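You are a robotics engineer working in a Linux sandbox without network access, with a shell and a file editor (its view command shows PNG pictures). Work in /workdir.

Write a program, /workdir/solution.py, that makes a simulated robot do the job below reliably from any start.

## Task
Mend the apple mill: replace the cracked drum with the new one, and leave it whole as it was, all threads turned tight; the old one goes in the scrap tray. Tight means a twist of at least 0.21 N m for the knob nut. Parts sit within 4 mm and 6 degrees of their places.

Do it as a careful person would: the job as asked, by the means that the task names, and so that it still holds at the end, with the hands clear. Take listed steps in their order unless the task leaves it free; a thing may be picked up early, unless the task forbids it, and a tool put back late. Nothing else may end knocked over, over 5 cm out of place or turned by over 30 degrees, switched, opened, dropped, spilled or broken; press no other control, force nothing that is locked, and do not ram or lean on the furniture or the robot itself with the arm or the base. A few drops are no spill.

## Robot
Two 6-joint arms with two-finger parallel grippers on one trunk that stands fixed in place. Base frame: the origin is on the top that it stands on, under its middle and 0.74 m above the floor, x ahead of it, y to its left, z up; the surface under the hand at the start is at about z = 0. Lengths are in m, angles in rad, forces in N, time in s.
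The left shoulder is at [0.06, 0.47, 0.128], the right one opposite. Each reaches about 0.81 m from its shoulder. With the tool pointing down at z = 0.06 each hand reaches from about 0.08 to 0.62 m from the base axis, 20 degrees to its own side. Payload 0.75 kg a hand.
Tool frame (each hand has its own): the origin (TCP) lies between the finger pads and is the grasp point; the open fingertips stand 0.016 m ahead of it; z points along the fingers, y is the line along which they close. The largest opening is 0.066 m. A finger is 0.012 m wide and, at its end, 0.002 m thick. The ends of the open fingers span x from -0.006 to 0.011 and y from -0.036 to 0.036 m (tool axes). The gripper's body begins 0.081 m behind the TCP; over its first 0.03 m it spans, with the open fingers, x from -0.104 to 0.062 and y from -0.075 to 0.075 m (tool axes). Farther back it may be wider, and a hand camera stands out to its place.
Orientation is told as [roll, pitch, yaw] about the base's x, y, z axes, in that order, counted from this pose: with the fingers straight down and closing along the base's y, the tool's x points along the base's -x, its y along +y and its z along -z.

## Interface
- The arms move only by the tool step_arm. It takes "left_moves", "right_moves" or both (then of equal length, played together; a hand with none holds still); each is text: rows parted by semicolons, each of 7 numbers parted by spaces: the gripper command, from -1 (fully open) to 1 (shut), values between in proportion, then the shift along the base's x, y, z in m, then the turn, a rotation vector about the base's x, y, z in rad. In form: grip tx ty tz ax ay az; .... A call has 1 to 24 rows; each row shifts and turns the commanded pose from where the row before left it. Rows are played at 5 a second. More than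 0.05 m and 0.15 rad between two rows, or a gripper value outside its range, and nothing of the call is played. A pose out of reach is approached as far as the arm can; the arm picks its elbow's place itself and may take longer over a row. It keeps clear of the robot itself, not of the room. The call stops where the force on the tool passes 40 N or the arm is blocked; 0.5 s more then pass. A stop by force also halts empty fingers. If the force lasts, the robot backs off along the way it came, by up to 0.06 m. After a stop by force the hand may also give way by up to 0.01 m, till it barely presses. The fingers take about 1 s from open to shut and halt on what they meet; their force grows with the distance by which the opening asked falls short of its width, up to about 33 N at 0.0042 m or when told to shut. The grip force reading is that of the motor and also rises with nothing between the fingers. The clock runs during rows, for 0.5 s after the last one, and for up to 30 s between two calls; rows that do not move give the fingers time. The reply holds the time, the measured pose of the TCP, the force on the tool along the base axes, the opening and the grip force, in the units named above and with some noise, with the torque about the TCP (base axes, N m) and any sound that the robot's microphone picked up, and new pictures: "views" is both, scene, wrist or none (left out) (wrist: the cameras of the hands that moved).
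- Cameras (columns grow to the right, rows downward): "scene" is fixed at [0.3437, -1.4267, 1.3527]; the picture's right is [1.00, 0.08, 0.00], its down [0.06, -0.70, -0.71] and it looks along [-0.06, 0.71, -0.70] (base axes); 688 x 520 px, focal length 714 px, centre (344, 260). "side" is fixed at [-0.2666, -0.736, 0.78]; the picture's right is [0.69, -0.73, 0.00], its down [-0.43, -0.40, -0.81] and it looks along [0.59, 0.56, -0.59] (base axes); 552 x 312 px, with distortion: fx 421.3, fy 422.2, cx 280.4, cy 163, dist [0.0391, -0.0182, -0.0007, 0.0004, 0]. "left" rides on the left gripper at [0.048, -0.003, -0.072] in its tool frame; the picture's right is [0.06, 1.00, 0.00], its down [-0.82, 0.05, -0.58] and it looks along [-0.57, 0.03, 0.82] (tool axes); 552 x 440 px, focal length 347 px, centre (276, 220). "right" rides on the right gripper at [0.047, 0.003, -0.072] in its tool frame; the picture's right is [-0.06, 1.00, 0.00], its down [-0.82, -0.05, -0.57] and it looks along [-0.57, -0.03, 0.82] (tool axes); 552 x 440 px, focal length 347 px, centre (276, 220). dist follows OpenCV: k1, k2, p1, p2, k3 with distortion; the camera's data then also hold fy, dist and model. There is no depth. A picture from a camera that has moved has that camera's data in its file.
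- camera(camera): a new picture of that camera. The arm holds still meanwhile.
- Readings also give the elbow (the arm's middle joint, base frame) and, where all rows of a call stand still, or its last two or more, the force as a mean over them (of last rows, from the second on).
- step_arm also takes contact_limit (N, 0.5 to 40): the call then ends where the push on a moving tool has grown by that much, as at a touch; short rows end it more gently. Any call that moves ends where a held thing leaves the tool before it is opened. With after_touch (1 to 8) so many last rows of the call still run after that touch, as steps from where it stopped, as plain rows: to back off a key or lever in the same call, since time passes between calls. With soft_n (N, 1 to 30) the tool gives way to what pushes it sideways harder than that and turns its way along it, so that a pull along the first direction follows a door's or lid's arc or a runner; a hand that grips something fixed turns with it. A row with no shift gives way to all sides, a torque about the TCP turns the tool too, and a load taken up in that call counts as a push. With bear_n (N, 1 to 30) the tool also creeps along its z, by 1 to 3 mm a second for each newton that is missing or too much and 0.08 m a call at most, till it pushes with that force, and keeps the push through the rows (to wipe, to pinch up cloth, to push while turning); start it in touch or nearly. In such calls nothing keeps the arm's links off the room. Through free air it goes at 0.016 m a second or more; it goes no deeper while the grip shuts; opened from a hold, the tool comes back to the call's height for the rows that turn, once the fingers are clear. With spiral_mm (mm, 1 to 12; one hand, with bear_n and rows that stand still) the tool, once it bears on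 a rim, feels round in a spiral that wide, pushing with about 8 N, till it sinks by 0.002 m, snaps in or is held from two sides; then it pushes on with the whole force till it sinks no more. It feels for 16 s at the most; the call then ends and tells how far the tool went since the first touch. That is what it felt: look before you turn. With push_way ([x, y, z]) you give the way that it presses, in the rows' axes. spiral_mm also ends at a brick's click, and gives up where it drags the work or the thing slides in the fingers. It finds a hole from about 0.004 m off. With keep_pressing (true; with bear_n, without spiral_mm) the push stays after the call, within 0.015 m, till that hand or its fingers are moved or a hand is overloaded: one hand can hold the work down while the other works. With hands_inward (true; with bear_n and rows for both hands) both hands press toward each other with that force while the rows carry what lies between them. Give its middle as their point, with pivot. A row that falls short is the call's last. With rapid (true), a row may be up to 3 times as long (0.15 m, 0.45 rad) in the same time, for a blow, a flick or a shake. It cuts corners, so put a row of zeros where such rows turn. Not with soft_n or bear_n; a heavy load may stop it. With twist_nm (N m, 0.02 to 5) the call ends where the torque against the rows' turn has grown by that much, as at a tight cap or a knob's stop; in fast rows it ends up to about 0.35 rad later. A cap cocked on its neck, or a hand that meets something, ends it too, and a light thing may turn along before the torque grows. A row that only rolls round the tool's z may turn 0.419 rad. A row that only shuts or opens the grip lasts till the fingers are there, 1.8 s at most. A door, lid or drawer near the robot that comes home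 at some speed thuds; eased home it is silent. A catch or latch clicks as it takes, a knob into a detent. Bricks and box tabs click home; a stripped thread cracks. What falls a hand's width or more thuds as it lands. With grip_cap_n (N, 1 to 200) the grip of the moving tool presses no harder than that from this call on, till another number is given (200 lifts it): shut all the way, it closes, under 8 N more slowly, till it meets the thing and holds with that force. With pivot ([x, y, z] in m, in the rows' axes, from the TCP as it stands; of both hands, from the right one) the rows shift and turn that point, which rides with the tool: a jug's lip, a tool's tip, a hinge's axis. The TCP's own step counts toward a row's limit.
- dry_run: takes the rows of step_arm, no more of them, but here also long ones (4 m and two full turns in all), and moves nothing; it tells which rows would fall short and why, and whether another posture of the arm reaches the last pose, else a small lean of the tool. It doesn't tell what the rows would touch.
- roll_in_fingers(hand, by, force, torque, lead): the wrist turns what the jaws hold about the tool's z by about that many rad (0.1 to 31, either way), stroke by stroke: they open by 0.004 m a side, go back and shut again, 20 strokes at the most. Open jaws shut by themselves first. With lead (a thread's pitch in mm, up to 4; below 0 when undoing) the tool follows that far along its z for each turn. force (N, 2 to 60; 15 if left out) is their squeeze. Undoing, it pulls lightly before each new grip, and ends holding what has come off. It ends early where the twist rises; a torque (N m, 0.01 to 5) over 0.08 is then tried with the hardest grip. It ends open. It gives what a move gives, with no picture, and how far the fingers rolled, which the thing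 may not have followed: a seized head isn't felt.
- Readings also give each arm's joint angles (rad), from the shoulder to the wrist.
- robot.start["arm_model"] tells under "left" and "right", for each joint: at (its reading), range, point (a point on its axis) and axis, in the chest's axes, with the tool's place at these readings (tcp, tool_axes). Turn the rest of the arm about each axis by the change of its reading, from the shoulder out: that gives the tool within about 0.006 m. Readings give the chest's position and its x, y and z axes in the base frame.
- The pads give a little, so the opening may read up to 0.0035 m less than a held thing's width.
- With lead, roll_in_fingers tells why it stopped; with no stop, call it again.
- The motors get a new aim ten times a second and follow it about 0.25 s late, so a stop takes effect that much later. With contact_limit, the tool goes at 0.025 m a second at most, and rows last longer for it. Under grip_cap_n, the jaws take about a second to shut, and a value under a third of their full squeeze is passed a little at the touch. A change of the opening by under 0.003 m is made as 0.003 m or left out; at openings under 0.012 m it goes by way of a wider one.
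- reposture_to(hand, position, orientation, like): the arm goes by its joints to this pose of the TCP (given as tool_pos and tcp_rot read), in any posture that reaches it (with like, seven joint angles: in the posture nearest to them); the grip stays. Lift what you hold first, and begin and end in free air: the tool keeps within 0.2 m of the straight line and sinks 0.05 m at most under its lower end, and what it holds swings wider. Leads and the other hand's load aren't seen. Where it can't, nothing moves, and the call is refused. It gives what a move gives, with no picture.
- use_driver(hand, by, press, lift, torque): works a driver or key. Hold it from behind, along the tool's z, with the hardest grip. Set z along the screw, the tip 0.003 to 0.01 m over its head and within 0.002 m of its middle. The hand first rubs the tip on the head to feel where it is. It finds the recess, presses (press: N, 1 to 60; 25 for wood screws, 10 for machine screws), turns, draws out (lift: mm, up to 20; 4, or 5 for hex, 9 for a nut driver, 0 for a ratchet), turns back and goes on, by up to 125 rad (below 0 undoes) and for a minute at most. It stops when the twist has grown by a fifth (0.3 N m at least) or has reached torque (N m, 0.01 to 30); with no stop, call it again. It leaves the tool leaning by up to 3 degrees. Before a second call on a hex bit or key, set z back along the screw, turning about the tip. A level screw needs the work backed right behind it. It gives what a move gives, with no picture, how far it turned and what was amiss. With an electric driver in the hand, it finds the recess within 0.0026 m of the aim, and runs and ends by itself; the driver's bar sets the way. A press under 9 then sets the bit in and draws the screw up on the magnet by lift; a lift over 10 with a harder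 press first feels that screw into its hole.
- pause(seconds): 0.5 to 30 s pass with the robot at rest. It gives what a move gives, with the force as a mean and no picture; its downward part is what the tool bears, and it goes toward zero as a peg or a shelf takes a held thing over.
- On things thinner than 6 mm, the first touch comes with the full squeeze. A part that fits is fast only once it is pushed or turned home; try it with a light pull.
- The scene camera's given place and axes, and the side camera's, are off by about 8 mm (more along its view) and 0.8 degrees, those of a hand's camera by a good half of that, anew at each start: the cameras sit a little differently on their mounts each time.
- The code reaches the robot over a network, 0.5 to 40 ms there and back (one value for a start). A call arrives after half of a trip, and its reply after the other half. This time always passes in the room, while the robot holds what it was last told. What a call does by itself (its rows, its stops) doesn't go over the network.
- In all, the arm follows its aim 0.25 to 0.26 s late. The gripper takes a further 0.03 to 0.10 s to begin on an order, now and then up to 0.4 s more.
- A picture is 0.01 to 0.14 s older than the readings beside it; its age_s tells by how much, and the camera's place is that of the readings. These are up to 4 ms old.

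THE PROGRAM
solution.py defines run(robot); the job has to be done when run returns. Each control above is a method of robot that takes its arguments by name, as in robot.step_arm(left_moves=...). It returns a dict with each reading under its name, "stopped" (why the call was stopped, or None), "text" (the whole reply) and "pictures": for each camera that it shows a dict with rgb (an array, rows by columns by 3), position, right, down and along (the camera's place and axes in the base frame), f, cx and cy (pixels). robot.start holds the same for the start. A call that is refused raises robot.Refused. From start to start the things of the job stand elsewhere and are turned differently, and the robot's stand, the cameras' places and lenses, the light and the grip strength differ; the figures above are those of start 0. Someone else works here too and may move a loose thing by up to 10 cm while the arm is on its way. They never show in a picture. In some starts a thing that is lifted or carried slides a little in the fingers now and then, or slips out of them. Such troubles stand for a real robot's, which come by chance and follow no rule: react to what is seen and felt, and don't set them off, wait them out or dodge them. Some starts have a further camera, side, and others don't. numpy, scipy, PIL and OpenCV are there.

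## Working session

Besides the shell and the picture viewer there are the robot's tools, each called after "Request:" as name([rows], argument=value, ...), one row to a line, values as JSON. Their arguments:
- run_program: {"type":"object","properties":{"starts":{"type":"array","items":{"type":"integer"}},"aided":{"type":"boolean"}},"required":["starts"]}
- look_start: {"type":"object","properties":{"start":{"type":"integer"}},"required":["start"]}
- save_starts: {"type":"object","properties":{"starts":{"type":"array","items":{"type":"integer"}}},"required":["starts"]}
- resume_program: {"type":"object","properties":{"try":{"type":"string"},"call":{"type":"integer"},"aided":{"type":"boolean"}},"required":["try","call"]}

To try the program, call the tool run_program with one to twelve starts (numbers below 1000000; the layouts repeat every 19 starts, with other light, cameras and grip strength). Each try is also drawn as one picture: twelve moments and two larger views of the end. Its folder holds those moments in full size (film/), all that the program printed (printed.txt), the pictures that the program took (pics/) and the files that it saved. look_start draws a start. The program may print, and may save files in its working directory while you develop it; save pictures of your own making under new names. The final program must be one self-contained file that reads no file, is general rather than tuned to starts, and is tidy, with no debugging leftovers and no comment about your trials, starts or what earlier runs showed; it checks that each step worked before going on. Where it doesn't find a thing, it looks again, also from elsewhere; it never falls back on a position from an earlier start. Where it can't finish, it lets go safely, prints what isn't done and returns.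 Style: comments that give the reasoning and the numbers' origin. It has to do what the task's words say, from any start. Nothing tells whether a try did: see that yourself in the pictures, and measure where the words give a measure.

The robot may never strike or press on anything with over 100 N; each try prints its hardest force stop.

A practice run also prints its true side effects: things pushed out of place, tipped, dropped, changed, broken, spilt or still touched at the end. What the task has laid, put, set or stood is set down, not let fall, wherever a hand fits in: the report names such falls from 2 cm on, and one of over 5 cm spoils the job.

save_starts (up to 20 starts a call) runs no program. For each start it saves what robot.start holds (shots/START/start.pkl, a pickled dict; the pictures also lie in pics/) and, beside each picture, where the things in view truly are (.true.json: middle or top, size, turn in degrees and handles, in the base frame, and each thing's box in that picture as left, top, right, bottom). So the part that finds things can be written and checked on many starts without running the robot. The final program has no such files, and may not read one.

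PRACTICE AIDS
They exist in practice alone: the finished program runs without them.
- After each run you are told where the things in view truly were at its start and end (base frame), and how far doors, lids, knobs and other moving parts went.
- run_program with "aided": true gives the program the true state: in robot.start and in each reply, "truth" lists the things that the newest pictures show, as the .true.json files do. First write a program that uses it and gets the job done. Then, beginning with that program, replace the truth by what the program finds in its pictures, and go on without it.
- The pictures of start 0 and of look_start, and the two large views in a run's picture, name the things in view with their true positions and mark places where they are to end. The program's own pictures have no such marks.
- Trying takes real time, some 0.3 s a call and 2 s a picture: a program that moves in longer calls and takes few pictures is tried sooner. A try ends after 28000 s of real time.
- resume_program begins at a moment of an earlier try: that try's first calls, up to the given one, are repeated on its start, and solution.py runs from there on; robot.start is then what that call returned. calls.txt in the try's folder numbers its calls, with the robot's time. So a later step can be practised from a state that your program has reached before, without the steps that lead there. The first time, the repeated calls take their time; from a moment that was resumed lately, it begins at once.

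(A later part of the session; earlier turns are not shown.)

```bash
cd /workdir; cat src/g_work.py; cat harness.py exp15.py mk.sh
```

```text
# ------------------------------------------------------------------ handling

PITCH = 1.25          # of the studs' thread, by how far a nut rises in a turn
THREAD = 8.0          # how far a nut rises before it is free
STROKE = 2.75         # the wrist rolls so far to either side: seven of the head's eight lobes in all
# The task asks for 0.21 N m.  The reading holds up to 0.1 N m of the wrist's own friction, and the
# lobes begin to slip in the fingers from about 0.4 N m on.
TIGHT = 0.42
# Where a part is tried next if it does not go in: the same spot once more, then round about it.
FEELING = [(0, 0)] * 2 + [(size * np.cos(angle), size * np.sin(angle)) for size in (1.0, 1.9)
                          for angle in np.array([0, 180, 90, 270, 45, 225, 135, 315]) * DEG]


class Mechanic(Watcher):
    """Takes parts out of their places and puts them into others."""

    # -- taking

    def pick(self, thing, arm, grasp):
        origin = thing.place or TABLE_TOP
        arm.open_to(WIDEST)
        self.travel(arm, arm.within_reach(thing.pose @ grasp @ pose(-HOVER * Z)))
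        self.watch(arm, thing)
        arm.open_to(thing.kind.opening)
        arm.slide(arm.within_reach(thing.pose @ grasp @ pose(-16 * Z)), 7)
        self.watch(arm, thing)
        if thing in self.nuts and thing.place:
            self.unscrew(arm, thing)
        else:
            tool = thing.pose @ grasp
            arm.slide(tool, 4)
            arm.settle(tool, tool[:3, 2], 0.7)
            # The pads centre the part between them; the rest of the hand's miss stays.
            miss = (inv(arm.tool) @ tool)[:3, 3] * (1, 0, 1)
            self.close_on(arm, thing)
            self.hold(arm, thing, pose(miss) @ inv(grasp))
        self.withdraw(arm, origin)

    @staticmethod
    def close_on(arm, thing, force=200):
        arm.open_to(0, grip_cap_n=force)
        if not thing.kind.width[0] < arm.opening < thing.kind.width[1]:
            found = arm.opening
            arm.open_to(thing.kind.opening)
            raise Trouble(f"the fingers closed to {found:.0f} mm, which is not the {thing.name}'s width")

    @staticmethod
    def hold(arm, thing, gripped):
        arm.held, thing.holder, thing.pose, thing.gripped = thing, arm, gripped, gripped

    @staticmethod
    def withdraw(arm, place):
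        """Draws the held part straight out of a place, or lifts it off the table."""
        thing = arm.held
        left = 20 if place.host is None else place.depth + 6 + (thing.where - place.seat)[:3, 3] @ place.inward
        goal = arm.within_reach(shifted(arm.tool, -max(left, 0) * place.inward))
        arm.slide(goal, 4, free=False)
        if (arm.tool - goal)[:3, 3] @ place.inward > 7:
            raise Stopped(f"the {thing.name} does not come free")
        thing.place = None

    # -- putting

    def put(self, thing, place):
        arm, _, local, twin = self.choose(thing, place)
        thing.pose, thing.gripped = thing.pose @ inv(twin), thing.gripped @ inv(twin)
        first = place.origin @ local

        def goal(back=0.0, aside=0.0):
            where = place.origin @ local
            return pose(where[:3, 3] + aside - back * place.inward, (where if place.turning else first)[:3, :3])

        self.travel(arm, arm.within_reach(goal(place.depth + 25) @ inv(thing.pose)))
        self.watch(arm, place.host)
        if thing in self.nuts and place.host:
            self.start_thread(arm, place, goal)
            self.screw(arm, thing)
        else:
            (self.set_down if place.tip is None else self.insert)(arm, place, goal)
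            if thing is self.wheel and self.in_mill(place.host):
                self.turn_upright(arm, place.host)
            # Easing the push first keeps the hand from springing at the part as it opens.
            arm.follow([arm.q], 2, free=False)
            self.let_go(arm)
        self.back_off(arm)
        self.check(arm, thing, place, goal)

    def line_up(self, arm, place, goal, back, aside):
        """Holds the part's tip before its seat until a look finds it there."""
        thing = arm.held
        for _ in range(3):
            tool = goal(back, aside) @ inv(thing.pose)
            if apart(tool, arm.tool)[0] > 5:
                arm.slide(tool, 4)
            arm.settle(tool, place.inward, 0.35, apply(thing.pose, place.tip or (0, 0, 0)))
            self.watch(arm, place.host)
            miss = apply(thing.where - goal(back, aside), place.tip or (0, 0, 0))
            if np.linalg.norm(np.cross(miss, place.inward)) < (0.5 if place.tip else 1.0) and apart(thing.where, goal())[1] < 1.5:
                return

    def set_down(self, arm, place, goal):
        """Lowers the held part until the hand stays behind its aim."""
        thing = arm.held
        if place.host:
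            self.line_up(arm, place, goal, place.depth + 4, 0)
            thing.place = place
        arm.slide(goal(10) @ inv(thing.pose), 4)
        for back in (4, 0, -4, -8, -12):
            tool = goal(back) @ inv(thing.pose)
            arm.slide(tool, 2, free=False)
            if (tool - arm.tool)[:3, 3] @ place.inward > 3:
                return
        raise Trouble(f"nothing bears the {thing.name}")

    def insert(self, arm, place, goal):
        """Pushes the held part home in short steps with a look after each: a part that catches
        gives way in the fingers long before the soft arm feels it."""
        thing, level = arm.held, place.depth
        for aside in FEELING @ np.linalg.svd([place.inward])[2][1:]:
            if level > place.depth - 3:
                self.line_up(arm, place, goal, place.depth + 4, aside)
            else:
                arm.slide(goal(level + 4, aside) @ inv(thing.pose), 2, free=False)
            thing.place = place
            for back in (*np.arange(level - 6, 3, -9), -place.push):
                arm.slide(goal(back, aside) @ inv(thing.pose), 2, free=False)
                self.watch(arm, place.host)
                level = apply(goal() - thing.where, place.tip) @ place.inward
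                if level > max(back + 3.5, 2.2):
                    break
            else:
                return
            level = min(level, place.depth)
        raise Trouble(f"the {thing.name} does not go in")

    def turn_upright(self, arm, drum):
        """The wheel went on as the square happened to stand; this brings its handle down."""
        wheel = arm.held
        roll = turn_of(wheel.where[:3, :3]) @ Y
        if abs(roll) > 2 * DEG:
            centre = wheel.where[:3, 3]
            arm.follow([arm.joints_for(pose(centre, turn(-Y * roll * share)) @ shifted(arm.tool, -centre))
                        for share in np.linspace(0.2, 1, 5)], 4, free=False)
            drum.pose = drum.pose @ pose(rotation=turn(-Y * roll))

    @staticmethod
    def let_go(arm):
        thing = arm.held
        thing.pose, thing.holder, arm.held = thing.where, None, None
        arm.open_to(thing.kind.opening)

    @staticmethod
    def back_off(arm):
        arm.slide(arm.within_reach(arm.tool @ pose(-HOVER * Z)), 7)
        arm.open_to(WIDEST)

    def check(self, arm, thing, place, goal):
        """Sees that a part has stayed where it was put."""
        if not self.watch(arm, place.host, thing):
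            self.inspect(thing)
        if self.in_mill(thing) and not self.is_home(thing):
            self.inspect(thing)
            if not self.is_home(thing):
                raise Trouble(f"the {thing.name} is not home")

    # -- the knob nuts

    @staticmethod
    def roll(arm, angle, lead=0.0, step=0.39, **options):
        """Rolls the wrist, clockwise from above, and goes down by `lead` mm a turn."""
        change = arm.joints_for(shifted(arm.tool, -lead * angle / (2 * np.pi) * Z)) - arm.joints_for(arm.tool)
        change[5] = -arm.side * angle
        arm.play([arm.aim + change * share for share in np.linspace(0, 1, 1 + int(np.ceil(abs(angle) / step)))[1:]], **options)

    def grip_nut(self, arm, nut, rise, roll, force=200):
        """Winds the open fingers back to `roll` and shuts them on a nut that stands `rise` above its seat.
        The height is reckoned and not taken from the hand, which would creep down on the hopper."""
        self.roll(arm, roll + arm.side * arm.aim[5])
        tool = above(nut.place.seat[:3, 3] + (rise + NUT_GRIP) * Z)
        tool = tool @ turned(Z, (roll + arm.side * arm.joints_for(tool)[5]) / DEG)
        if apart(tool, arm.tool)[0] > 6:
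            arm.slide(tool, 4)
        arm.settle(tool, -Z, 1.2, tries=3)
        self.close_on(arm, nut, force)

    @staticmethod
    def comes_off(arm):
        """A light pull: 6 mm of aim are about 20 N.  The hand goes back if the nut holds."""
        aim, height = arm.aim, arm.tool[2, 3]
        arm.slide(shifted(arm.tool, 6 * Z), 4, free=False)
        if arm.tool[2, 3] - height > 3:
            return True
        arm.play([aim])
        return False

    def unscrew(self, arm, nut):
        rise = float(np.clip((nut.pose - nut.place.seat)[2, 3], 0, THREAD))
        for _ in range(14):
            self.grip_nut(arm, nut, rise, STROKE)
            self.roll(arm, -2 * STROKE, PITCH)
            rise = min(rise + PITCH * STROKE / np.pi, THREAD)
            if self.comes_off(arm):
                return self.hold(arm, nut, inv(NUT_KIND.grasps[0]))
            arm.open_to(42)
        raise Trouble("a knob nut does not come off")

    def start_thread(self, arm, place, goal):
        """Sets the held nut on its stud and turns it until it holds against a pull."""
        nut = arm.held
        self.roll(arm, -STROKE + arm.side * arm.aim[5])
        for aside in FEELING[:10] @ np.eye(3)[:2]:
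            yaw = turned(Z, yaw_of(nut.where) / DEG)
            self.line_up(arm, place, lambda *where: goal(*where) @ yaw, place.depth + 2, aside)
            nut.place = place
            arm.slide(goal(THREAD - 2.5, aside) @ yaw @ inv(nut.pose), 2, free=False)
            self.roll(arm, 2 * STROKE, PITCH)
            if not self.comes_off(arm):
                return self.let_go(arm)
            self.roll(arm, -2 * STROKE)
        raise Trouble("a knob nut does not take the thread")

    def screw(self, arm, nut):
        """Runs a nut down with a light grip until it bears, then tightens it with the full one."""
        rise = THREAD - PITCH * STROKE / np.pi
        for _ in range(12):
            self.grip_nut(arm, nut, rise, -STROKE, 15)
            try:
                self.roll(arm, 2 * STROKE, PITCH, 0.39 if rise > 2.5 else 0.23, twist_nm=0.15)
            except Stopped:
                arm.open_to(42)
                if self.tighten(arm, nut, rise):
                    nut.pose = nut.place.seat
                    return
            arm.open_to(42)
            rise = max(rise - PITCH * STROKE / np.pi, 0)
        raise Trouble("a knob nut does not come tight")

    def tighten(self, arm, nut, rise):
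        """The wrist's motor gives 9 N m for each rad that it is kept from its aim, so steps of
        0.012 rad raise the twist by 0.1 N m at most."""
        self.grip_nut(arm, nut, rise, 0)
        for _ in range(60):
            self.roll(arm, 0.012 if arm.torque[2] > 0.12 else 0.03)
            if arm.torque[2] > TIGHT:
                self.roll(arm, -0.03)
                arm.open_to(42)
                return True
        return False

    # -- whole moves

    def bring(self, thing, place=None):
        """Gets a part from wherever it is to a place, or to a free spot on the table."""
        for attempt in range(6):
            try:
                for unsure in (thing, place and place.host):
                    if unsure and not unsure.sure:
                        self.inspect(unsure)
                target = place or self.free_table(thing)
                if thing.holder is None:
                    self.pick(thing, *self.choose(thing, target)[:2])
                return self.put(thing, target)
            except Trouble as trouble:
                print(f"Trying again: {trouble}.")
                self.recover(trouble)
        raise Trouble(f"the {thing.name} could not be put in its place")

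    def recover(self, trouble):
        """Gets the hands into a state from which a move can be begun again."""
        for arm in self.arms:
            thing = arm.held
            if thing and arm.opening < 0.6 * thing.kind.width[0]:
                self.let_go(arm)
                self.back_off(arm)
                self.search(thing)
            elif thing and thing.place:
                self.withdraw(arm, thing.place)
        if isinstance(trouble, Lost):
            self.search(trouble.thing)

    def steps(self):
        """The job in the leaflet's order backwards, and then forwards with the new drum."""
        seats = {part: part.place for part in self.parts}
        # The block has a slot for the wheel and a pocket for the ring, which keep both upright.
        slot = Place(self.block, [side @ turned(Y, roll) for side in (pose((0, -27.55, 54.7)),) for roll in range(-45, 46, 15)],
                     14, tip=(0, 0, -50))
        pocket = Place(self.block, [pose((0, 19.75, 27.5))], 4)
        tray = Place(self.tray, [pose((0, 0, 27.5)) @ side @ pose(17 * Y) @ roll for side in turns(Z, 180) for roll in turns(Y, 15, 90)], 21)
        for part in (*self.nuts, self.hopper):
            yield f"take off the {part.name}", part, None
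        yield "take off the handwheel", self.wheel, slot
        yield "take off the spacer ring", self.ring, pocket
        for cap in self.caps:
            yield "take off a bearing cap", cap, None
        yield "lay the cracked drum in the scrap tray", self.old_drum, tray
        yield "lay in the new drum", self.new_drum, seats[self.old_drum]
        seats[self.ring].host = seats[self.wheel].host = self.new_drum
        for part in (*self.caps, self.ring, self.wheel, self.hopper, *self.nuts):
            yield f"put back the {part.name}", part, seats[part]


# ---- dev harness (never part of the final file)
import pickle, base64, zlib, time, io, traceback
np.set_printoptions(precision=1, suppress=True, linewidth=220)
class Proxy:
    def __init__(s, robot, n=0): s._r, s.n, s.start, s.Refused, s.log, s.truth, s.t = robot, n, robot.start, robot.Refused, [], {}, 0; s.note(robot.start)
    def note(s, r):
        if r.get('truth'):
            for k in {t['name'] for t in r['truth']}: s.truth[k] = [t for t in r['truth'] if t['name'] == k]
            s.fresh = r['truth']
        s.last = r; s.t = r.get('t', s.t)
    def __getattr__(s, k):
        f = getattr(s._r, k)
        def g(**a):
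            s.n += 1
            r = f(**a); s.note(r)
            odd = [l for l in r['text'].split('\n') if l and not l.startswith(('t:', 'left_', 'right_', 'chest', 'truth', 'stops so far')) and 'joints allow' not in l]
            if k != 'camera' and (odd or r['stopped']): say('   !!', k, r['stopped'], ' | '.join(odd)[:300])
            return r
        return g
RB = [None]; LOG = []
def say(*a): LOG.append('%d ' % RB[0].n + ' '.join(map(str, a))); open('log.txt', 'a').write(LOG[-1] + '\n')
_print = print
def print(*a): say('PRINT', *a); _print(RB[0].n, *a)
class _P(pickle.Pickler):
    def persistent_id(s, o):
        if isinstance(o, Proxy): return 'robot'
        if isinstance(o, (Shape, Kind)) or o is SAME:
            for k, v in globals().items():
                if v is o: return 'g:' + k
        if isinstance(o, type) and globals().get(o.__name__) is o and o.__module__ == Arm.__module__: return 'g:' + o.__name__
        if isinstance(o, dict) and 'pictures' in o: return 'start'
        if isinstance(o, View): return 'none'
def checkpoint(name, state):
    b = io.BytesIO(); _P(b).dump(state); open(f'ck_{name}_{RB[0].n}.pkl', 'wb').write(b.getvalue()); say('CHECKPOINT', name)
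def restore(robot):
    class U(pickle.Unpickler):
        def persistent_load(s, k): return robot if k == 'robot' else robot.start if k == 'start' else None if k == 'none' else globals()[k[2:]]
    robot.n = STATE_N
    return U(io.BytesIO(zlib.decompress(base64.b64decode(STATE)))).load()
def d6(c): return np.r_[c[:3], c[3:] / DEG]
def f1(v): return '[' + ' '.join('%.1f' % x for x in np.ravel(v)) + ']'
def p6(t): return f1(np.r_[t[:3, 3], Rotation.from_matrix(t[:3, :3]).as_euler('xyz') / DEG])
M = [None]
def truth_of(thing, near):
    """true centre in the mill frame (aided runs)"""
    name = {'hopper': 'wooden hopper'}.get(thing.name, thing.name)
    ts = [t for t in getattr(RB[0], 'fresh', []) if t['name'] == name and 'centre' in t]
    if not ts or M[0] is None: return ''
    c = apply(near, thing.kind.shape.middle); t = min(ts, key=lambda t: np.linalg.norm(np.array(t['centre']) * 1000 - M[0] - c))
    return 'err %s y%s t%s' % (f1(c - np.array(t['centre']) * 1000 + M[0]), t['yaw'], t.get('tilt'))
def wrap(cls, name, before=None, after=None):
    f = getattr(cls, name)
    def g(self, *a, **k):
        st = before(self, *a, **k) if before else None
        r = f(self, *a, **k)
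        if after: after(self, r, st, *a, **k)
        return r
    setattr(cls, name, g)
CUR = {}; FITS = []
def flush_view():
    if CUR: pickle.dump(dict(CUR, camera=CUR['view'].camera, doubt=CUR['view'].doubt, view=None), open('view_%04d_%s.pkl' % (CUR['n'], CUR['arm']), 'wb'))
def _looked(arm, view, st):
    CUR.clear(); CUR.update(view=view, n=RB[0].n, png=cv2.imencode('.png', view.rgb)[1], f=view.f, centre=view.centre, blind=np.packbits(view.blind), tint=arm.tint, arm=arm.name, tool=arm.tool, opening=arm.opening, q=arm.q, marks=[], fits=[], truth=RB[0].last.get('truth'), m=M[0]); flush_view()
wrap(Arm, 'look', after=_looked)
_locate = locate
def locate(view, shape, where, cov, others=(), tries=3):
    s = _locate(view, shape, where, cov, others, tries); FITS.append((s, where, cov, shape, others)); return s
def shape_name(shape): return next((k for k, v in globals().items() if v is shape), None)
def note_fit(view, fit, pose_now):
    s, where, cov, shape, others = fit
    if CUR.get('view') is view:
        CUR['marks'].append(Outline(view, shape, pose_now, others, gap=6).pixels)
        CUR['fits'].append(dict(shape=shape_name(shape), where=where, cov=cov, pose=pose_now, merit=s.merit, others=[(shape_name(o), w) for o, w in others])); flush_view()
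def _milled(b, r, st, arm, view):
    s = FITS[-1][0]; say('  mill', arm.name[0], 'ok' if r else 'NO', '%.2f/%d' % (s.share, s.count), 'jump', f1(d6(change_to(arm.tool, st)))); note_fit(view, FITS[-1], SAME if r else s.pose); FITS.clear()
wrap(Watcher, 'sight_mill', lambda b, arm, view: arm.tool, _milled)
def _followed(b, r, st, view, thing, spins=(SAME,)):
    u = max(FITS[:-1], key=lambda f: f[0].merit); w = FITS[-1][0]
    ref = thing.holder.tool[:3, :3] if thing.holder else np.eye(3); c = change_to(thing.where, st).reshape(2, 3) @ ref
    say('  %s %s' % ('held' if thing.holder else 'see', thing.name), 'ok' if r else 'NO', '%.2f/%d %.2f' % (u[0].merit, u[0].count, w.merit), 'WIDE' if w.merit > u[0].merit + .08 else '', 'd', f1(d6(c.ravel())), truth_of(thing, thing.where), ' '.join('%.2f' % f[0].merit for f in FITS[:-1]) if len(spins) > 1 else '')
    note_fit(view, u, thing.where if r else u[0].pose); FITS.clear()
wrap(Watcher, 'follow', lambda b, view, thing, *a: (FITS.clear(), thing.where)[1], _followed)
def _fitted(b, r, st, shape, *a):
    say('  find', shape_name(shape), None if r is None else p6(r), ' '.join('%.2f' % f[0].merit for f in FITS)); FITS.clear()
wrap(Watcher, 'best_fit', lambda *a: FITS.clear(), _fitted)
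def _chose(b, r, st, thing, place, *a, **k):
    arm, grasp, local, twin = r[:4]; g = place.origin @ local @ twin @ grasp; s = thing.where @ grasp
    say(' choose', thing.name, arm.name, 'from', p6(s), 'e%.1f' % arm.effort(s), 'to', p6(g), 'e%.1f' % arm.effort(g), '%.1fs' % (time.process_time() - st))
wrap(Bench, 'choose', lambda *a, **k: time.process_time(), _chose)
wrap(Bench, 'go', after=lambda b, r, st, arm, goal: say('  went', arm.name[0], p6(goal), 'miss', f1(d6(change_to(arm.tool, goal)))))
def begin(robot):
    robot = RB[0] = Proxy(robot)
    h = robot.truth.get('wooden hopper')
    if h and not STATE: M[0] = np.array(h[0]['centre']) * 1000 * [1, 1, 0]
    return robot
wrap(Mechanic,'close_on',after=lambda arm,r,st,thing,*a:say('  closed %.1f'%arm.opening,'F %.0f'%arm.squeeze)); Mechanic.close_on=staticmethod(Mechanic.close_on)
wrap(Arm,'slide',after=lambda arm,r,st,goal,speed=6,free=True:None if free else say('  push miss',f1(d6(change_to(arm.tool,goal))),'F',f1(arm.force)))
wrap(Mechanic,'roll',after=lambda arm,r,st,angle,*a,**k:say('  roll %.3f'%angle,'tq %.2f lag %.3f z %.1f open %.1f'%(arm.torque[2],arm.aim[5]-arm.q[5],arm.tool[2,3],arm.opening),f1(arm.force)) if arm.grip>0 else None); Mechanic.roll=staticmethod(Mechanic.roll)
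def run(robot):
    robot=begin(robot); t0=time.process_time()
    if STATE: b,M[0],k0,steps=restore(robot)
    else: b=Mechanic(robot); b.survey(); k0=0; steps=None
    if steps is None:
        hosts=[b.ring.place,b.wheel.place]; steps=list(b.steps())
        for h in hosts: h.host=b.old_drum
    try:
        for k,(name,part,place) in enumerate(steps):
            if k<k0: continue
            if k==9:
                for n,p,pl in steps[9:]:
                    if pl.host is b.old_drum: pl.host=b.new_drum
            checkpoint('s%02d'%k,(b,M[0],k,steps)); say('STEP',k,name,'t',robot.t); n0=robot.n
            b.bring(part,place)
            if k>=STOP: break
        for a in b.arms: b.rest(a)
        print('DONE t',robot.t,'cpu %.0f'%(time.process_time()-t0))
    except Exception as e: print('FAILED step',k,name,traceback.format_exc()[-600:])
STOP=4
#!/bin/sh
# mk.sh [experiment.py [checkpoint.pkl]] -> solution.py   (no args: the final file)
if [ -z "$1" ]; then cat src/*.py > solution.py; else
cat src/*.py harness.py > solution.py
if [ -n "$2" ]; then python3 -c "
import sys,zlib,base64
f=sys.argv[1]; print('STATE=%r\nSTATE_N=%s'%(base64.b64encode(zlib.compress(open(f,'rb').read())).decode(),f[:-4].split('_')[-1]))" $2 >> solution.py; else echo "STATE=None" >> solution.py; fi
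cat $1 >> solution.py; fi
python3 -m py_compile solution.py
```

```bash
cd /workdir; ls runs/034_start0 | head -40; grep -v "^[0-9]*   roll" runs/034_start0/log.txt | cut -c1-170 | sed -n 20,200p
```

```text
calls.txt
ck_s00_59.pkl
ck_s01_130.pkl
ck_s02_197.pkl
ck_s03_222.pkl
ck_s04_269.pkl
film
film.png
log.txt
pics
printed.txt
solution.py
view_0010_left.pkl
view_0014_left.pkl
view_0018_left.pkl
view_0022_left.pkl
view_0026_left.pkl
view_0031_left.pkl
view_0039_right.pkl
view_0043_right.pkl
view_0046_right.pkl
view_0050_right.pkl
view_0054_right.pkl
view_0059_right.pkl
view_0064_right.pkl
view_0067_right.pkl
view_0121_right.pkl
view_0130_right.pkl
view_0136_right.pkl
view_0139_right.pkl
view_0188_right.pkl
view_0197_right.pkl
view_0202_right.pkl
view_0205_right.pkl
view_0213_right.pkl
view_0222_right.pkl
view_0228_right.pkl
view_0233_right.pkl
view_0236_right.pkl
view_0244_right.pkl
53   went r [-7.2 -205.0 378.4 178.5 -3.7 -179.9] miss [0.6 0.5 1.0 0.3 -0.1 0.1]
58   went r [8.8 -217.5 358.7 180.0 5.0 -30.1] miss [1.4 -0.3 2.1 -0.0 -0.4 0.3]
59   find TRAY [176.3 260.8 -3.7 -1.2 2.2 -0.6] 0.64 0.62 0.64 0.64 0.09 0.09 0.10 0.10 0.09 0.10 0.08 0.07
59   find LEAFLET [242.3 -402.4 2.4 -2.7 -0.5 -101.2] 0.77 0.59 0.25 0.62 0.23 0.62 0.12 0.25 0.22 0.12 0.77 0.63
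59   find STAND [13.9 250.3 3.0 0.4 -0.1 -0.1] 0.45 0.27 0.85 0.88 0.84 0.87 0.44 0.42 0.16 0.16 0.14 0.18
59   find BLOCK [-25.1 -263.3 -1.4 -0.4 -1.0 0.1] 0.50 0.57 0.71 0.66 0.12 0.37 0.14 0.07 0.29 0.40 0.36 0.21
59   find NEW_DRUM [127.3 30.9 24.2 0.4 -0.1 116.1] 0.42 0.52 0.64 0.74 0.14 0.13 0.16 0.18 0.11 0.20 0.42 0.53
59 CHECKPOINT s00
59 STEP 0 take off the knob nut t 109.9
59  choose knob nut right from [36.0 58.0 198.0 180.0 0.0 -22.5] e2.1 to [-167.7 -45.5 71.0 180.0 0.0 22.5] e0.0 0.3s
63   went r [36.0 58.0 248.0 -174.0 -0.4 -22.5] miss [-0.8 0.4 0.6 0.2 0.1 0.1]
64   mill r ok 0.80/342 jump [-0.1 -0.2 -0.3 -0.1 0.0 -0.0]
64   see knob nut ok 0.63/69 0.69  d [0.3 -0.1 0.5 0.2 0.4 0.9] err [0.6 -0.2 0.9] y-90.0 t0 
67   mill r ok 0.73/270 jump [-0.3 0.1 -0.3 -0.0 -0.1 0.1]
67   see knob nut ok 0.58/84 0.58  d [-0.2 -0.0 -0.5 -0.0 -0.1 -1.2] err [0.3 -0.2 0.4] y-90.0 t0 
72   closed 31.5 F 33
74   push miss [-0.0 0.2 -5.9 -0.7 0.4 0.0] F [-6.7 -17.0 -4.8]
79   closed 31.5 F 33
81   push miss [-0.0 0.2 -5.9 -0.6 0.3 0.1] F [-7.4 -15.8 -7.6]
85   closed 31.5 F 33
87   push miss [-0.0 0.2 -6.0 -0.5 0.4 0.2] F [-8.2 -16.5 -6.8]
92   closed 31.5 F 33
94   push miss [0.1 0.2 -6.0 -0.4 0.3 0.2] F [-6.0 -14.7 -8.8]
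99   closed 31.5 F 33
101   push miss [0.0 0.2 -5.9 -0.4 0.3 0.1] F [-6.8 -16.5 -6.3]
107   closed 31.7 F 32
109   push miss [-0.0 0.2 -6.0 -0.4 0.3 -0.1] F [-6.7 -13.9 -6.3]
113   closed 31.7 F 33
115   push miss [-0.2 -0.2 -2.1 0.0 0.0 0.1] F [-7.1 -14.9 -6.9]
116   push miss [0.0 -0.4 -2.2 -0.0 0.0 0.0] F [-6.4 -14.1 -8.0]
116  choose knob nut right from [34.9 56.8 216.0 -179.8 -0.2 41.2] e3.8 to [-167.7 -45.5 71.0 180.0 0.0 22.5] e0.0 0.0s
120   went r [-167.7 -45.5 96.0 180.0 0.0 22.5] miss [-3.5 -2.5 -0.1 -0.3 0.3 -0.3]
121   held knob nut ok 0.66/81 0.74  d [0.5 0.2 2.1 -0.3 0.0 18.8] err [-1.0 -1.0 0.4] y-66.0 t1 
123   push miss [0.7 0.4 1.3 0.1 -0.1 -0.0] F [0.3 1.4 3.0]
124   push miss [0.5 0.7 1.5 0.2 -0.1 -0.1] F [1.7 1.2 8.1]
125   push miss [0.9 1.7 5.3 0.4 -0.2 -0.2] F [1.4 0.2 16.0]
130   see knob nut ok 0.70/77 0.79 WIDE d [-3.1 -2.8 3.2 -2.4 3.4 -2.3] err [-2.1 -1.4 3.8] y-47.0 t0 
130 CHECKPOINT s01
130 STEP 1 take off the knob nut t 245.6
130  choose knob nut right from [-36.0 -58.0 198.0 180.0 0.0 -157.5] e0.0 to [162.2 -90.7 71.0 -180.0 0.0 157.5] e0.0 0.1s
135   went r [-36.0 -58.0 248.0 180.0 0.0 -157.5] miss [-0.4 0.7 -0.5 -0.3 -0.1 -0.3]
136   mill r ok 0.80/449 jump [0.6 1.0 -0.2 0.0 -0.0 -0.0]
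136   see knob nut ok 0.60/68 0.59  d [-0.1 0.1 0.4 -0.0 -0.2 0.2] err [-0.2 0.2 0.8] y-90.0 t0 
139   mill r ok 0.84/414 jump [0.0 -0.3 -0.1 -0.0 -0.0 -0.0]
139   see knob nut ok 0.59/81 0.59  d [0.1 0.0 -0.7 -0.0 0.1 -0.6] err [-0.0 0.2 0.1] y-90.0 t0 
142   closed 31.7 F 33
144   push miss [-0.0 0.0 -5.9 -0.7 0.3 0.1] F [-2.0 -6.3 -11.1]
151   closed 31.7 F 33
153   push miss [0.1 0.1 -5.8 -0.1 0.0 0.3] F [-0.7 -4.0 -19.3]
157   closed 31.7 F 33
159   push miss [0.0 -0.2 -5.9 -0.1 0.1 0.1] F [-0.3 -3.4 -12.7]
163   closed 31.7 F 33
165   push miss [-0.0 -0.1 -5.9 -0.0 -0.0 0.2] F [0.2 -3.1 -13.3]
169   closed 31.5 F 34
171   push miss [-0.0 -0.2 -6.0 -0.1 0.1 0.4] F [-1.7 -4.0 -20.1]
175   closed 31.5 F 32
177   push miss [-0.0 -0.1 -5.9 -0.2 0.1 0.1] F [-1.4 -3.8 -18.3]
181   closed 31.4 F 34
183   push miss [0.3 -0.1 -1.5 -0.2 0.0 -0.1] F [-0.3 -1.6 -5.0]
184   push miss [-0.6 -0.5 0.7 -0.1 0.1 0.1] F [-1.0 -3.2 -4.8]
184  choose knob nut right from [-37.5 -59.2 218.9 179.9 -0.1 43.3] e0.7 to [-137.8 -150.5 71.0 180.0 0.0 22.5] e0.0 0.0s
187   went r [-137.8 -150.5 96.0 180.0 0.0 22.5] miss [-2.0 -0.7 0.4 0.1 0.1 -0.5]
188   held knob nut ok 0.69/85 0.72  d [0.7 0.5 2.4 -0.3 -0.2 -12.4] err [-0.5 0.9 -0.6] y-77.0 t1 
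190   push miss [-0.1 0.4 0.4 0.2 0.1 0.1] F [-0.9 0.9 3.5]
191   push miss [0.2 0.7 0.4 0.2 0.1 0.0] F [-0.1 0.8 2.4]
192   push miss [0.5 1.1 4.3 0.4 -0.0 -0.1] F [-0.9 -3.5 19.6]
197   see knob nut ok 0.72/78 0.70  d [2.0 0.1 1.7 0.0 -0.8 1.6] err [0.3 1.1 1.5] y-89.0 t0 
197 CHECKPOINT s02
197 STEP 2 take off the hopper t 362.2
197  choose hopper right from [-2.4 -42.9 165.4 180.0 -15.0 0.0] e0.4 to [294.9 -88.6 47.4 180.0 -15.0 0.0] e0.6 0.3s
201   went r [-15.4 -42.9 213.6 180.0 -15.0 0.0] miss [-0.1 -0.2 0.9 0.1 -0.1 -0.2]
202   mill r ok 0.75/323 jump [-0.6 0.0 -0.3 0.0 -0.5 -0.1]
202   see hopper ok 0.75/309 0.75  d [-0.0 0.0 0.0 0.0 0.3 0.0] err [0.1 0.0 -0.2] y-90.0 t0 
205   mill r ok 0.72/303 jump [-0.4 -0.2 0.3 -0.0 -0.1 -0.1]
205   see hopper ok 0.71/288 0.71  d [-0.0 -0.0 -0.0 -0.0 0.2 0.0] err [0.2 0.0 -0.2] y-90.0 t0 
207   closed 5.1 F 33
208   push miss [-0.4 -1.5 -2.2 -0.3 0.2 0.3] F [0.0 0.6 -6.3]
208  choose hopper right from [-2.8 -44.3 191.2 -180.0 -14.2 0.6] e0.3 to [294.8 -88.6 47.4 180.0 -15.0 0.0] e0.6 0.0s
212   went r [294.8 -88.6 72.4 180.0 -15.0 0.0] miss [1.6 0.6 -0.8 -0.3 0.4 0.1]
213   held hopper ok 0.52/168 0.52  d [0.3 0.1 -0.2 -0.2 0.8 -0.2] err [-0.3 -0.2 0.2] y-90.0 t1 
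215   push miss [-0.4 -0.8 -2.1 -0.1 0.1 0.1] F [-1.1 -0.8 1.7]
216   push miss [0.6 -0.3 0.5 -0.0 -0.1 0.2] F [3.0 3.2 7.4]
217   push miss [1.4 0.4 4.3 0.2 -0.4 0.3] F [0.1 0.6 11.1]
222   see hopper ok 0.65/271 0.65  d [-0.3 -0.5 0.1 -0.3 0.9 -0.1] err [-0.2 -0.7 0.4] y-90.0 t0 
222 CHECKPOINT s03
222 STEP 3 take off the handwheel t 403.1
227   went r [3.8 -280.0 107.2 180.0 10.0 -30.0] miss [-0.9 -0.5 0.8 -0.3 0.1 0.0]
228   see slotted block ok 0.83/220 0.83  d [-0.3 0.2 -0.5 0.1 -0.7 -0.2] err [-0.5 -1.2 -0.5] y-90.0 t0 0.83 0.67
228  choose handwheel right from [12.4 -91.2 136.3 180.0 0.0 0.0] e0.0 to [-14.3 -290.9 100.6 -179.9 -0.7 -0.1] e0.2 0.1s
232   went r [12.4 -91.2 186.3 180.0 0.0 0.0] miss [0.5 0.1 1.1 0.1 -0.1 -0.2]
233   mill r ok 0.70/220 jump [-0.1 -0.3 0.8 0.1 -0.1 -0.3]
233   see handwheel ok 0.83/150 0.83  d [0.1 0.0 0.1 0.1 0.8 -0.2] err [0.1 -0.2 0.1] y90.0 t90 
236   mill r ok 0.60/176 jump [-0.3 -0.1 -0.3 -0.0 -0.1 -0.0]
236   see handwheel ok 0.82/171 0.82  d [-0.3 0.0 0.4 -0.1 -0.9 0.0] err [-0.2 -0.1 0.5] y90.0 t90 
239   closed 11.6 F 32
240   push miss [-0.8 -0.6 -1.9 0.1 -0.0 0.0] F [4.6 8.9 -0.4]
240  choose handwheel right from [10.2 -119.5 134.0 -179.7 -0.1 -0.1] e0.0 to [-14.8 -290.9 100.5 -179.9 -0.7 -0.1] e0.3 0.0s
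243   went r [-15.3 -291.0 139.5 -179.9 -0.7 -0.1] miss [1.6 -0.5 0.2 -0.1 0.1 0.4]
244   held handwheel ok 0.81/141 0.81  d [1.4 0.3 -0.7 -0.3 -1.9 -0.0] err [0.4 -0.8 1.1] y-5.0 t90 
244   see slotted block ok 0.53/55 0.57  d [0.7 0.2 1.0 0.4 0.1 -0.1] err [0.2 -1.0 0.5] y-90.0 t0 
251   held handwheel ok 0.84/143 0.84  d [0.2 0.0 -0.1 -0.0 -0.2 0.0] err [0.5 -0.2 0.8] y12.0 t91 
251   see slotted block ok 0.61/68 0.65  d [-0.1 0.2 -0.5 0.1 -0.4 -0.0] err [0.0 -0.9 0.1] y-90.0 t0 
257   held handwheel ok 0.82/141 0.83  d [-0.0 -0.0 0.0 0.0 0.1 -0.0] err [0.6 -0.4 0.6] y20.0 t91 
257   see slotted block ok 0.67/77 0.66  d [0.3 0.1 0.0 0.0 -0.2 0.0] err [0.3 -0.8 0.1] y-90.0 t0 
260   held handwheel ok 0.81/141 0.84  d [0.1 -0.0 -0.1 0.1 -0.0 0.0] err [0.9 -0.6 1.3] y17.0 t91 
260   see slotted block ok 0.68/75 0.70  d [0.1 -0.3 -0.1 -0.2 0.1 -0.0] err [0.4 -1.0 0.0] y-90.0 t0 
261   push miss [0.3 -0.1 0.0 0.0 -0.1 0.0] F [0.2 -0.6 2.2]
262   held handwheel ok 0.82/138 0.83  d [0.0 0.0 -0.0 -0.0 -0.1 -0.0] err [0.5 -0.3 1.2] y12.0 t91 
262   see slotted block ok 0.65/78 0.68  d [-0.3 0.3 -0.3 0.2 -0.2 -0.0] err [0.2 -0.7 -0.3] y-90.0 t0 
263   push miss [0.9 0.5 2.7 -0.1 -0.1 0.1] F [-1.4 -0.4 12.0]
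264   held handwheel ok 0.82/141 0.82  d [-0.2 0.4 -0.1 -0.6 -0.2 0.1] err [0.9 -0.6 0.8] y2.0 t90 
264   see slotted block ok 0.65/91 0.73 WIDE d [-0.7 -0.0 -0.6 1.1 -0.4 -0.4] err [0.3 -0.9 -0.9] y-90.0 t0 
269   see slotted block ok 0.73/92 0.73  d [0.0 -0.3 1.4 -1.5 1.0 0.2] err [0.5 -1.0 0.5] y-90.0 t0 
269   see handwheel ok 0.75/136 0.83  d [-0.3 0.1 0.6 0.1 -0.7 -0.1] err [0.7 -0.4 1.3] y1.0 t90 
269 CHECKPOINT s04
269 STEP 4 take off the spacer ring t 475.3
269  choose spacer ring right from [-0.0 -77.3 100.0 -180.0 20.0 -90.0] e0.6 to [-25.6 -238.8 38.1 179.3 19.7 89.3] e1.0 2.2s
273   went r [-0.0 -94.4 147.0 -180.0 20.0 -90.0] miss [0.7 0.6 -0.0 0.2 -0.1 0.0]
274   mill r ok 0.78/431 jump [-0.0 0.3 0.6 0.2 0.2 0.1]
274   see spacer ring ok 0.71/47 0.73  d [-0.5 -0.4 -0.1 -0.1 1.1 -0.1] err [-0.5 0.0 0.9] y177.0 t90 
277   mill r ok 0.79/370 jump [0.2 -0.2 -0.4 -0.0 -0.1 -0.0]
277   see spacer ring ok 0.70/61 0.70  d [-0.0 0.1 -0.2 -0.1 0.3 -0.0] err [-0.5 0.2 0.7] y177.0 t90 
282   closed 22.8 F 33
283   push miss [-0.1 0.8 0.5 0.1 0.1 0.4] F [4.9 6.6 -2.1]
283  choose spacer ring right from [-0.2 -118.7 99.8 178.3 19.8 -90.6] e0.6 to [-25.6 -238.6 37.9 179.3 19.7 89.3] e1.1 0.2s
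287   went r [-25.9 -238.7 66.9 179.3 19.7 89.3] miss [0.7 -0.2 0.4 -0.2 -0.2 -0.3]
288   held spacer ring ok 0.71/66 0.71  d [0.4 -0.0 -0.0 0.7 -0.4 -0.1] err [-0.1 -0.5 -0.6] y-134.0 t90 
288   see slotted block ok 0.76/152 0.76  d [-0.6 0.4 -1.0 -0.6 0.4 0.2] err [-0.0 -0.5 -0.5] y-90.0 t0 
292   held spacer ring ok 0.64/62 0.65  d [-0.0 0.0 -0.0 0.2 0.1 -0.2] err [-0.7 0.0 -0.2] y-159.0 t90 
292   see slotted block ok 0.75/177 0.75  d [-0.2 -0.1 0.2 -0.1 -0.3 0.2] err [-0.2 -0.6 -0.3] y-90.0 t0 
294   push miss [0.1 0.3 0.7 -0.2 -0.0 -0.1] F [1.5 0.6 3.5]
295   push miss [0.5 0.9 0.2 -0.2 0.0 0.0] F [0.2 1.1 4.0]
296   push miss [0.4 0.9 4.0 -0.2 -0.1 0.2] F [-2.4 1.8 18.0]
301   see slotted block ok 0.77/188 0.77  d [0.2 0.1 -0.5 0.0 0.4 -0.3] err [0.0 -0.5 -0.8] y-90.0 t0 
301   see spacer ring ok 0.64/52 0.67  d [0.2 -0.1 -0.3 0.7 -1.6 0.0] err [0.3 0.1 -0.2] y0.0 t90 
304   went r [47.0 -440.6 330.0 180.0 0.0 180.0] miss [1.0 -0.1 1.5 -0.1 -0.4 0.1]
304 PRINT DONE t 539.8 cpu 52
```

```bash
cd /workdir; sed -i 's/^STOP=4/STOP=16/' exp15.py; ./mk.sh exp15.py runs/034_start0/ck_s04_269.pkl; tail -5 runs/034_start0/calls.txt | cut -c1-150
```

```text
300 529.1 s step_arm
301 529.8 s step_arm
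302 534.9 s step_arm
303 539.1 s step_arm
304 539.8 s reposture_to
```

Request:
resume_program(try="034_start0", call=269, aided=true)

```text
start 0: the program ran to its end; ended at 1305 s after 455 calls; force stops 1, the hardest at 51 N; side effects: mill nut is still touched; mill hopper is still touched; picture: runs/035_start0/film.png
truly, at the start (base frame, m): new drum middle [0.398, -0.022, 0.024], turned 27.0 degrees; spacer ring middle [0.255, -0.132, 0.089], turned 90.0 degrees; handwheel middle [0.255, -0.164, 0.09], turned 90.0 degrees; bearing cap middle [0.255, -0.002, 0.104], turned -90.0 degrees; bearing cap middle [0.255, -0.118, 0.104], turned -90.0 degrees; wooden hopper middle [0.255, -0.06, 0.146], turned -90.0 degrees; knob nut middle [0.291, -0.002, 0.166], turned -90.0 degrees; knob nut middle [0.219, -0.118, 0.166], turned -90.0 degrees; cracked drum middle [0.255, -0.077, 0.09], turned -90.0 degrees; scrap tray inside top [0.43, 0.2, 0.004], turned -90.0 degrees; drum stand middle [0.27, 0.19, 0.018], turned -90.0 degrees; scrap tray middle [0.43, 0.2, 0.013], turned -90.0 degrees; slotted block middle [0.23, -0.322, 0.009], turned -90.0 degrees
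truly, at the end (base frame, m): new drum middle [0.255, -0.076, 0.09], turned -90.0 degrees; handwheel middle [0.255, -0.163, 0.089], turned 0.0 degrees; bearing cap middle [0.255, -0.002, 0.104], turned -90.0 degrees; bearing cap middle [0.255, -0.117, 0.104], turned -90.0 degrees; wooden hopper middle [0.255, -0.06, 0.146], turned -91.0 degrees; knob nut middle [0.304, -0.015, 0.185], turned -23.0 degrees; knob nut middle [0.119, -0.21, 0.04], turned -89.0 degrees; cracked drum middle [0.417, 0.198, 0.027], turned -90.0 degrees; scrap tray inside top [0.43, 0.2, 0.004], turned -90.0 degrees; drum stand middle [0.27, 0.19, 0.018], turned -90.0 degrees; slotted block middle [0.228, -0.323, 0.009], turned -90.0 degrees; scrap tray middle [0.43, 0.2, 0.013], turned -90.0 degrees
705 Trying again: the right arm stopped: stopped in row 10 (right hand): the force on the tool passed its limit at 51 N (the readings are from after the stop); the commanded pose is now the measured one.
724 Trying again: the right arm stopped: out of reach.
724 Trying again: the right arm has no clear way.
724 Trying again: the right arm has no clear way.
724 Trying again: the right arm has no clear way.
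724 Trying again: the right arm has no clear way.
724 FAILED step 14 put back the knob nut Traceback (most recent call last):
  File "solution.py", line 1915, in run
    b.bring(part,place)
    ~~~~~~~^^^^^^^^^^^^
  File "solution.py", line 1765, in bring
    raise Trouble(f"the {thing.name} could not be put in its place")
<run_path>.Trouble: the knob nut could not be put in its place
```

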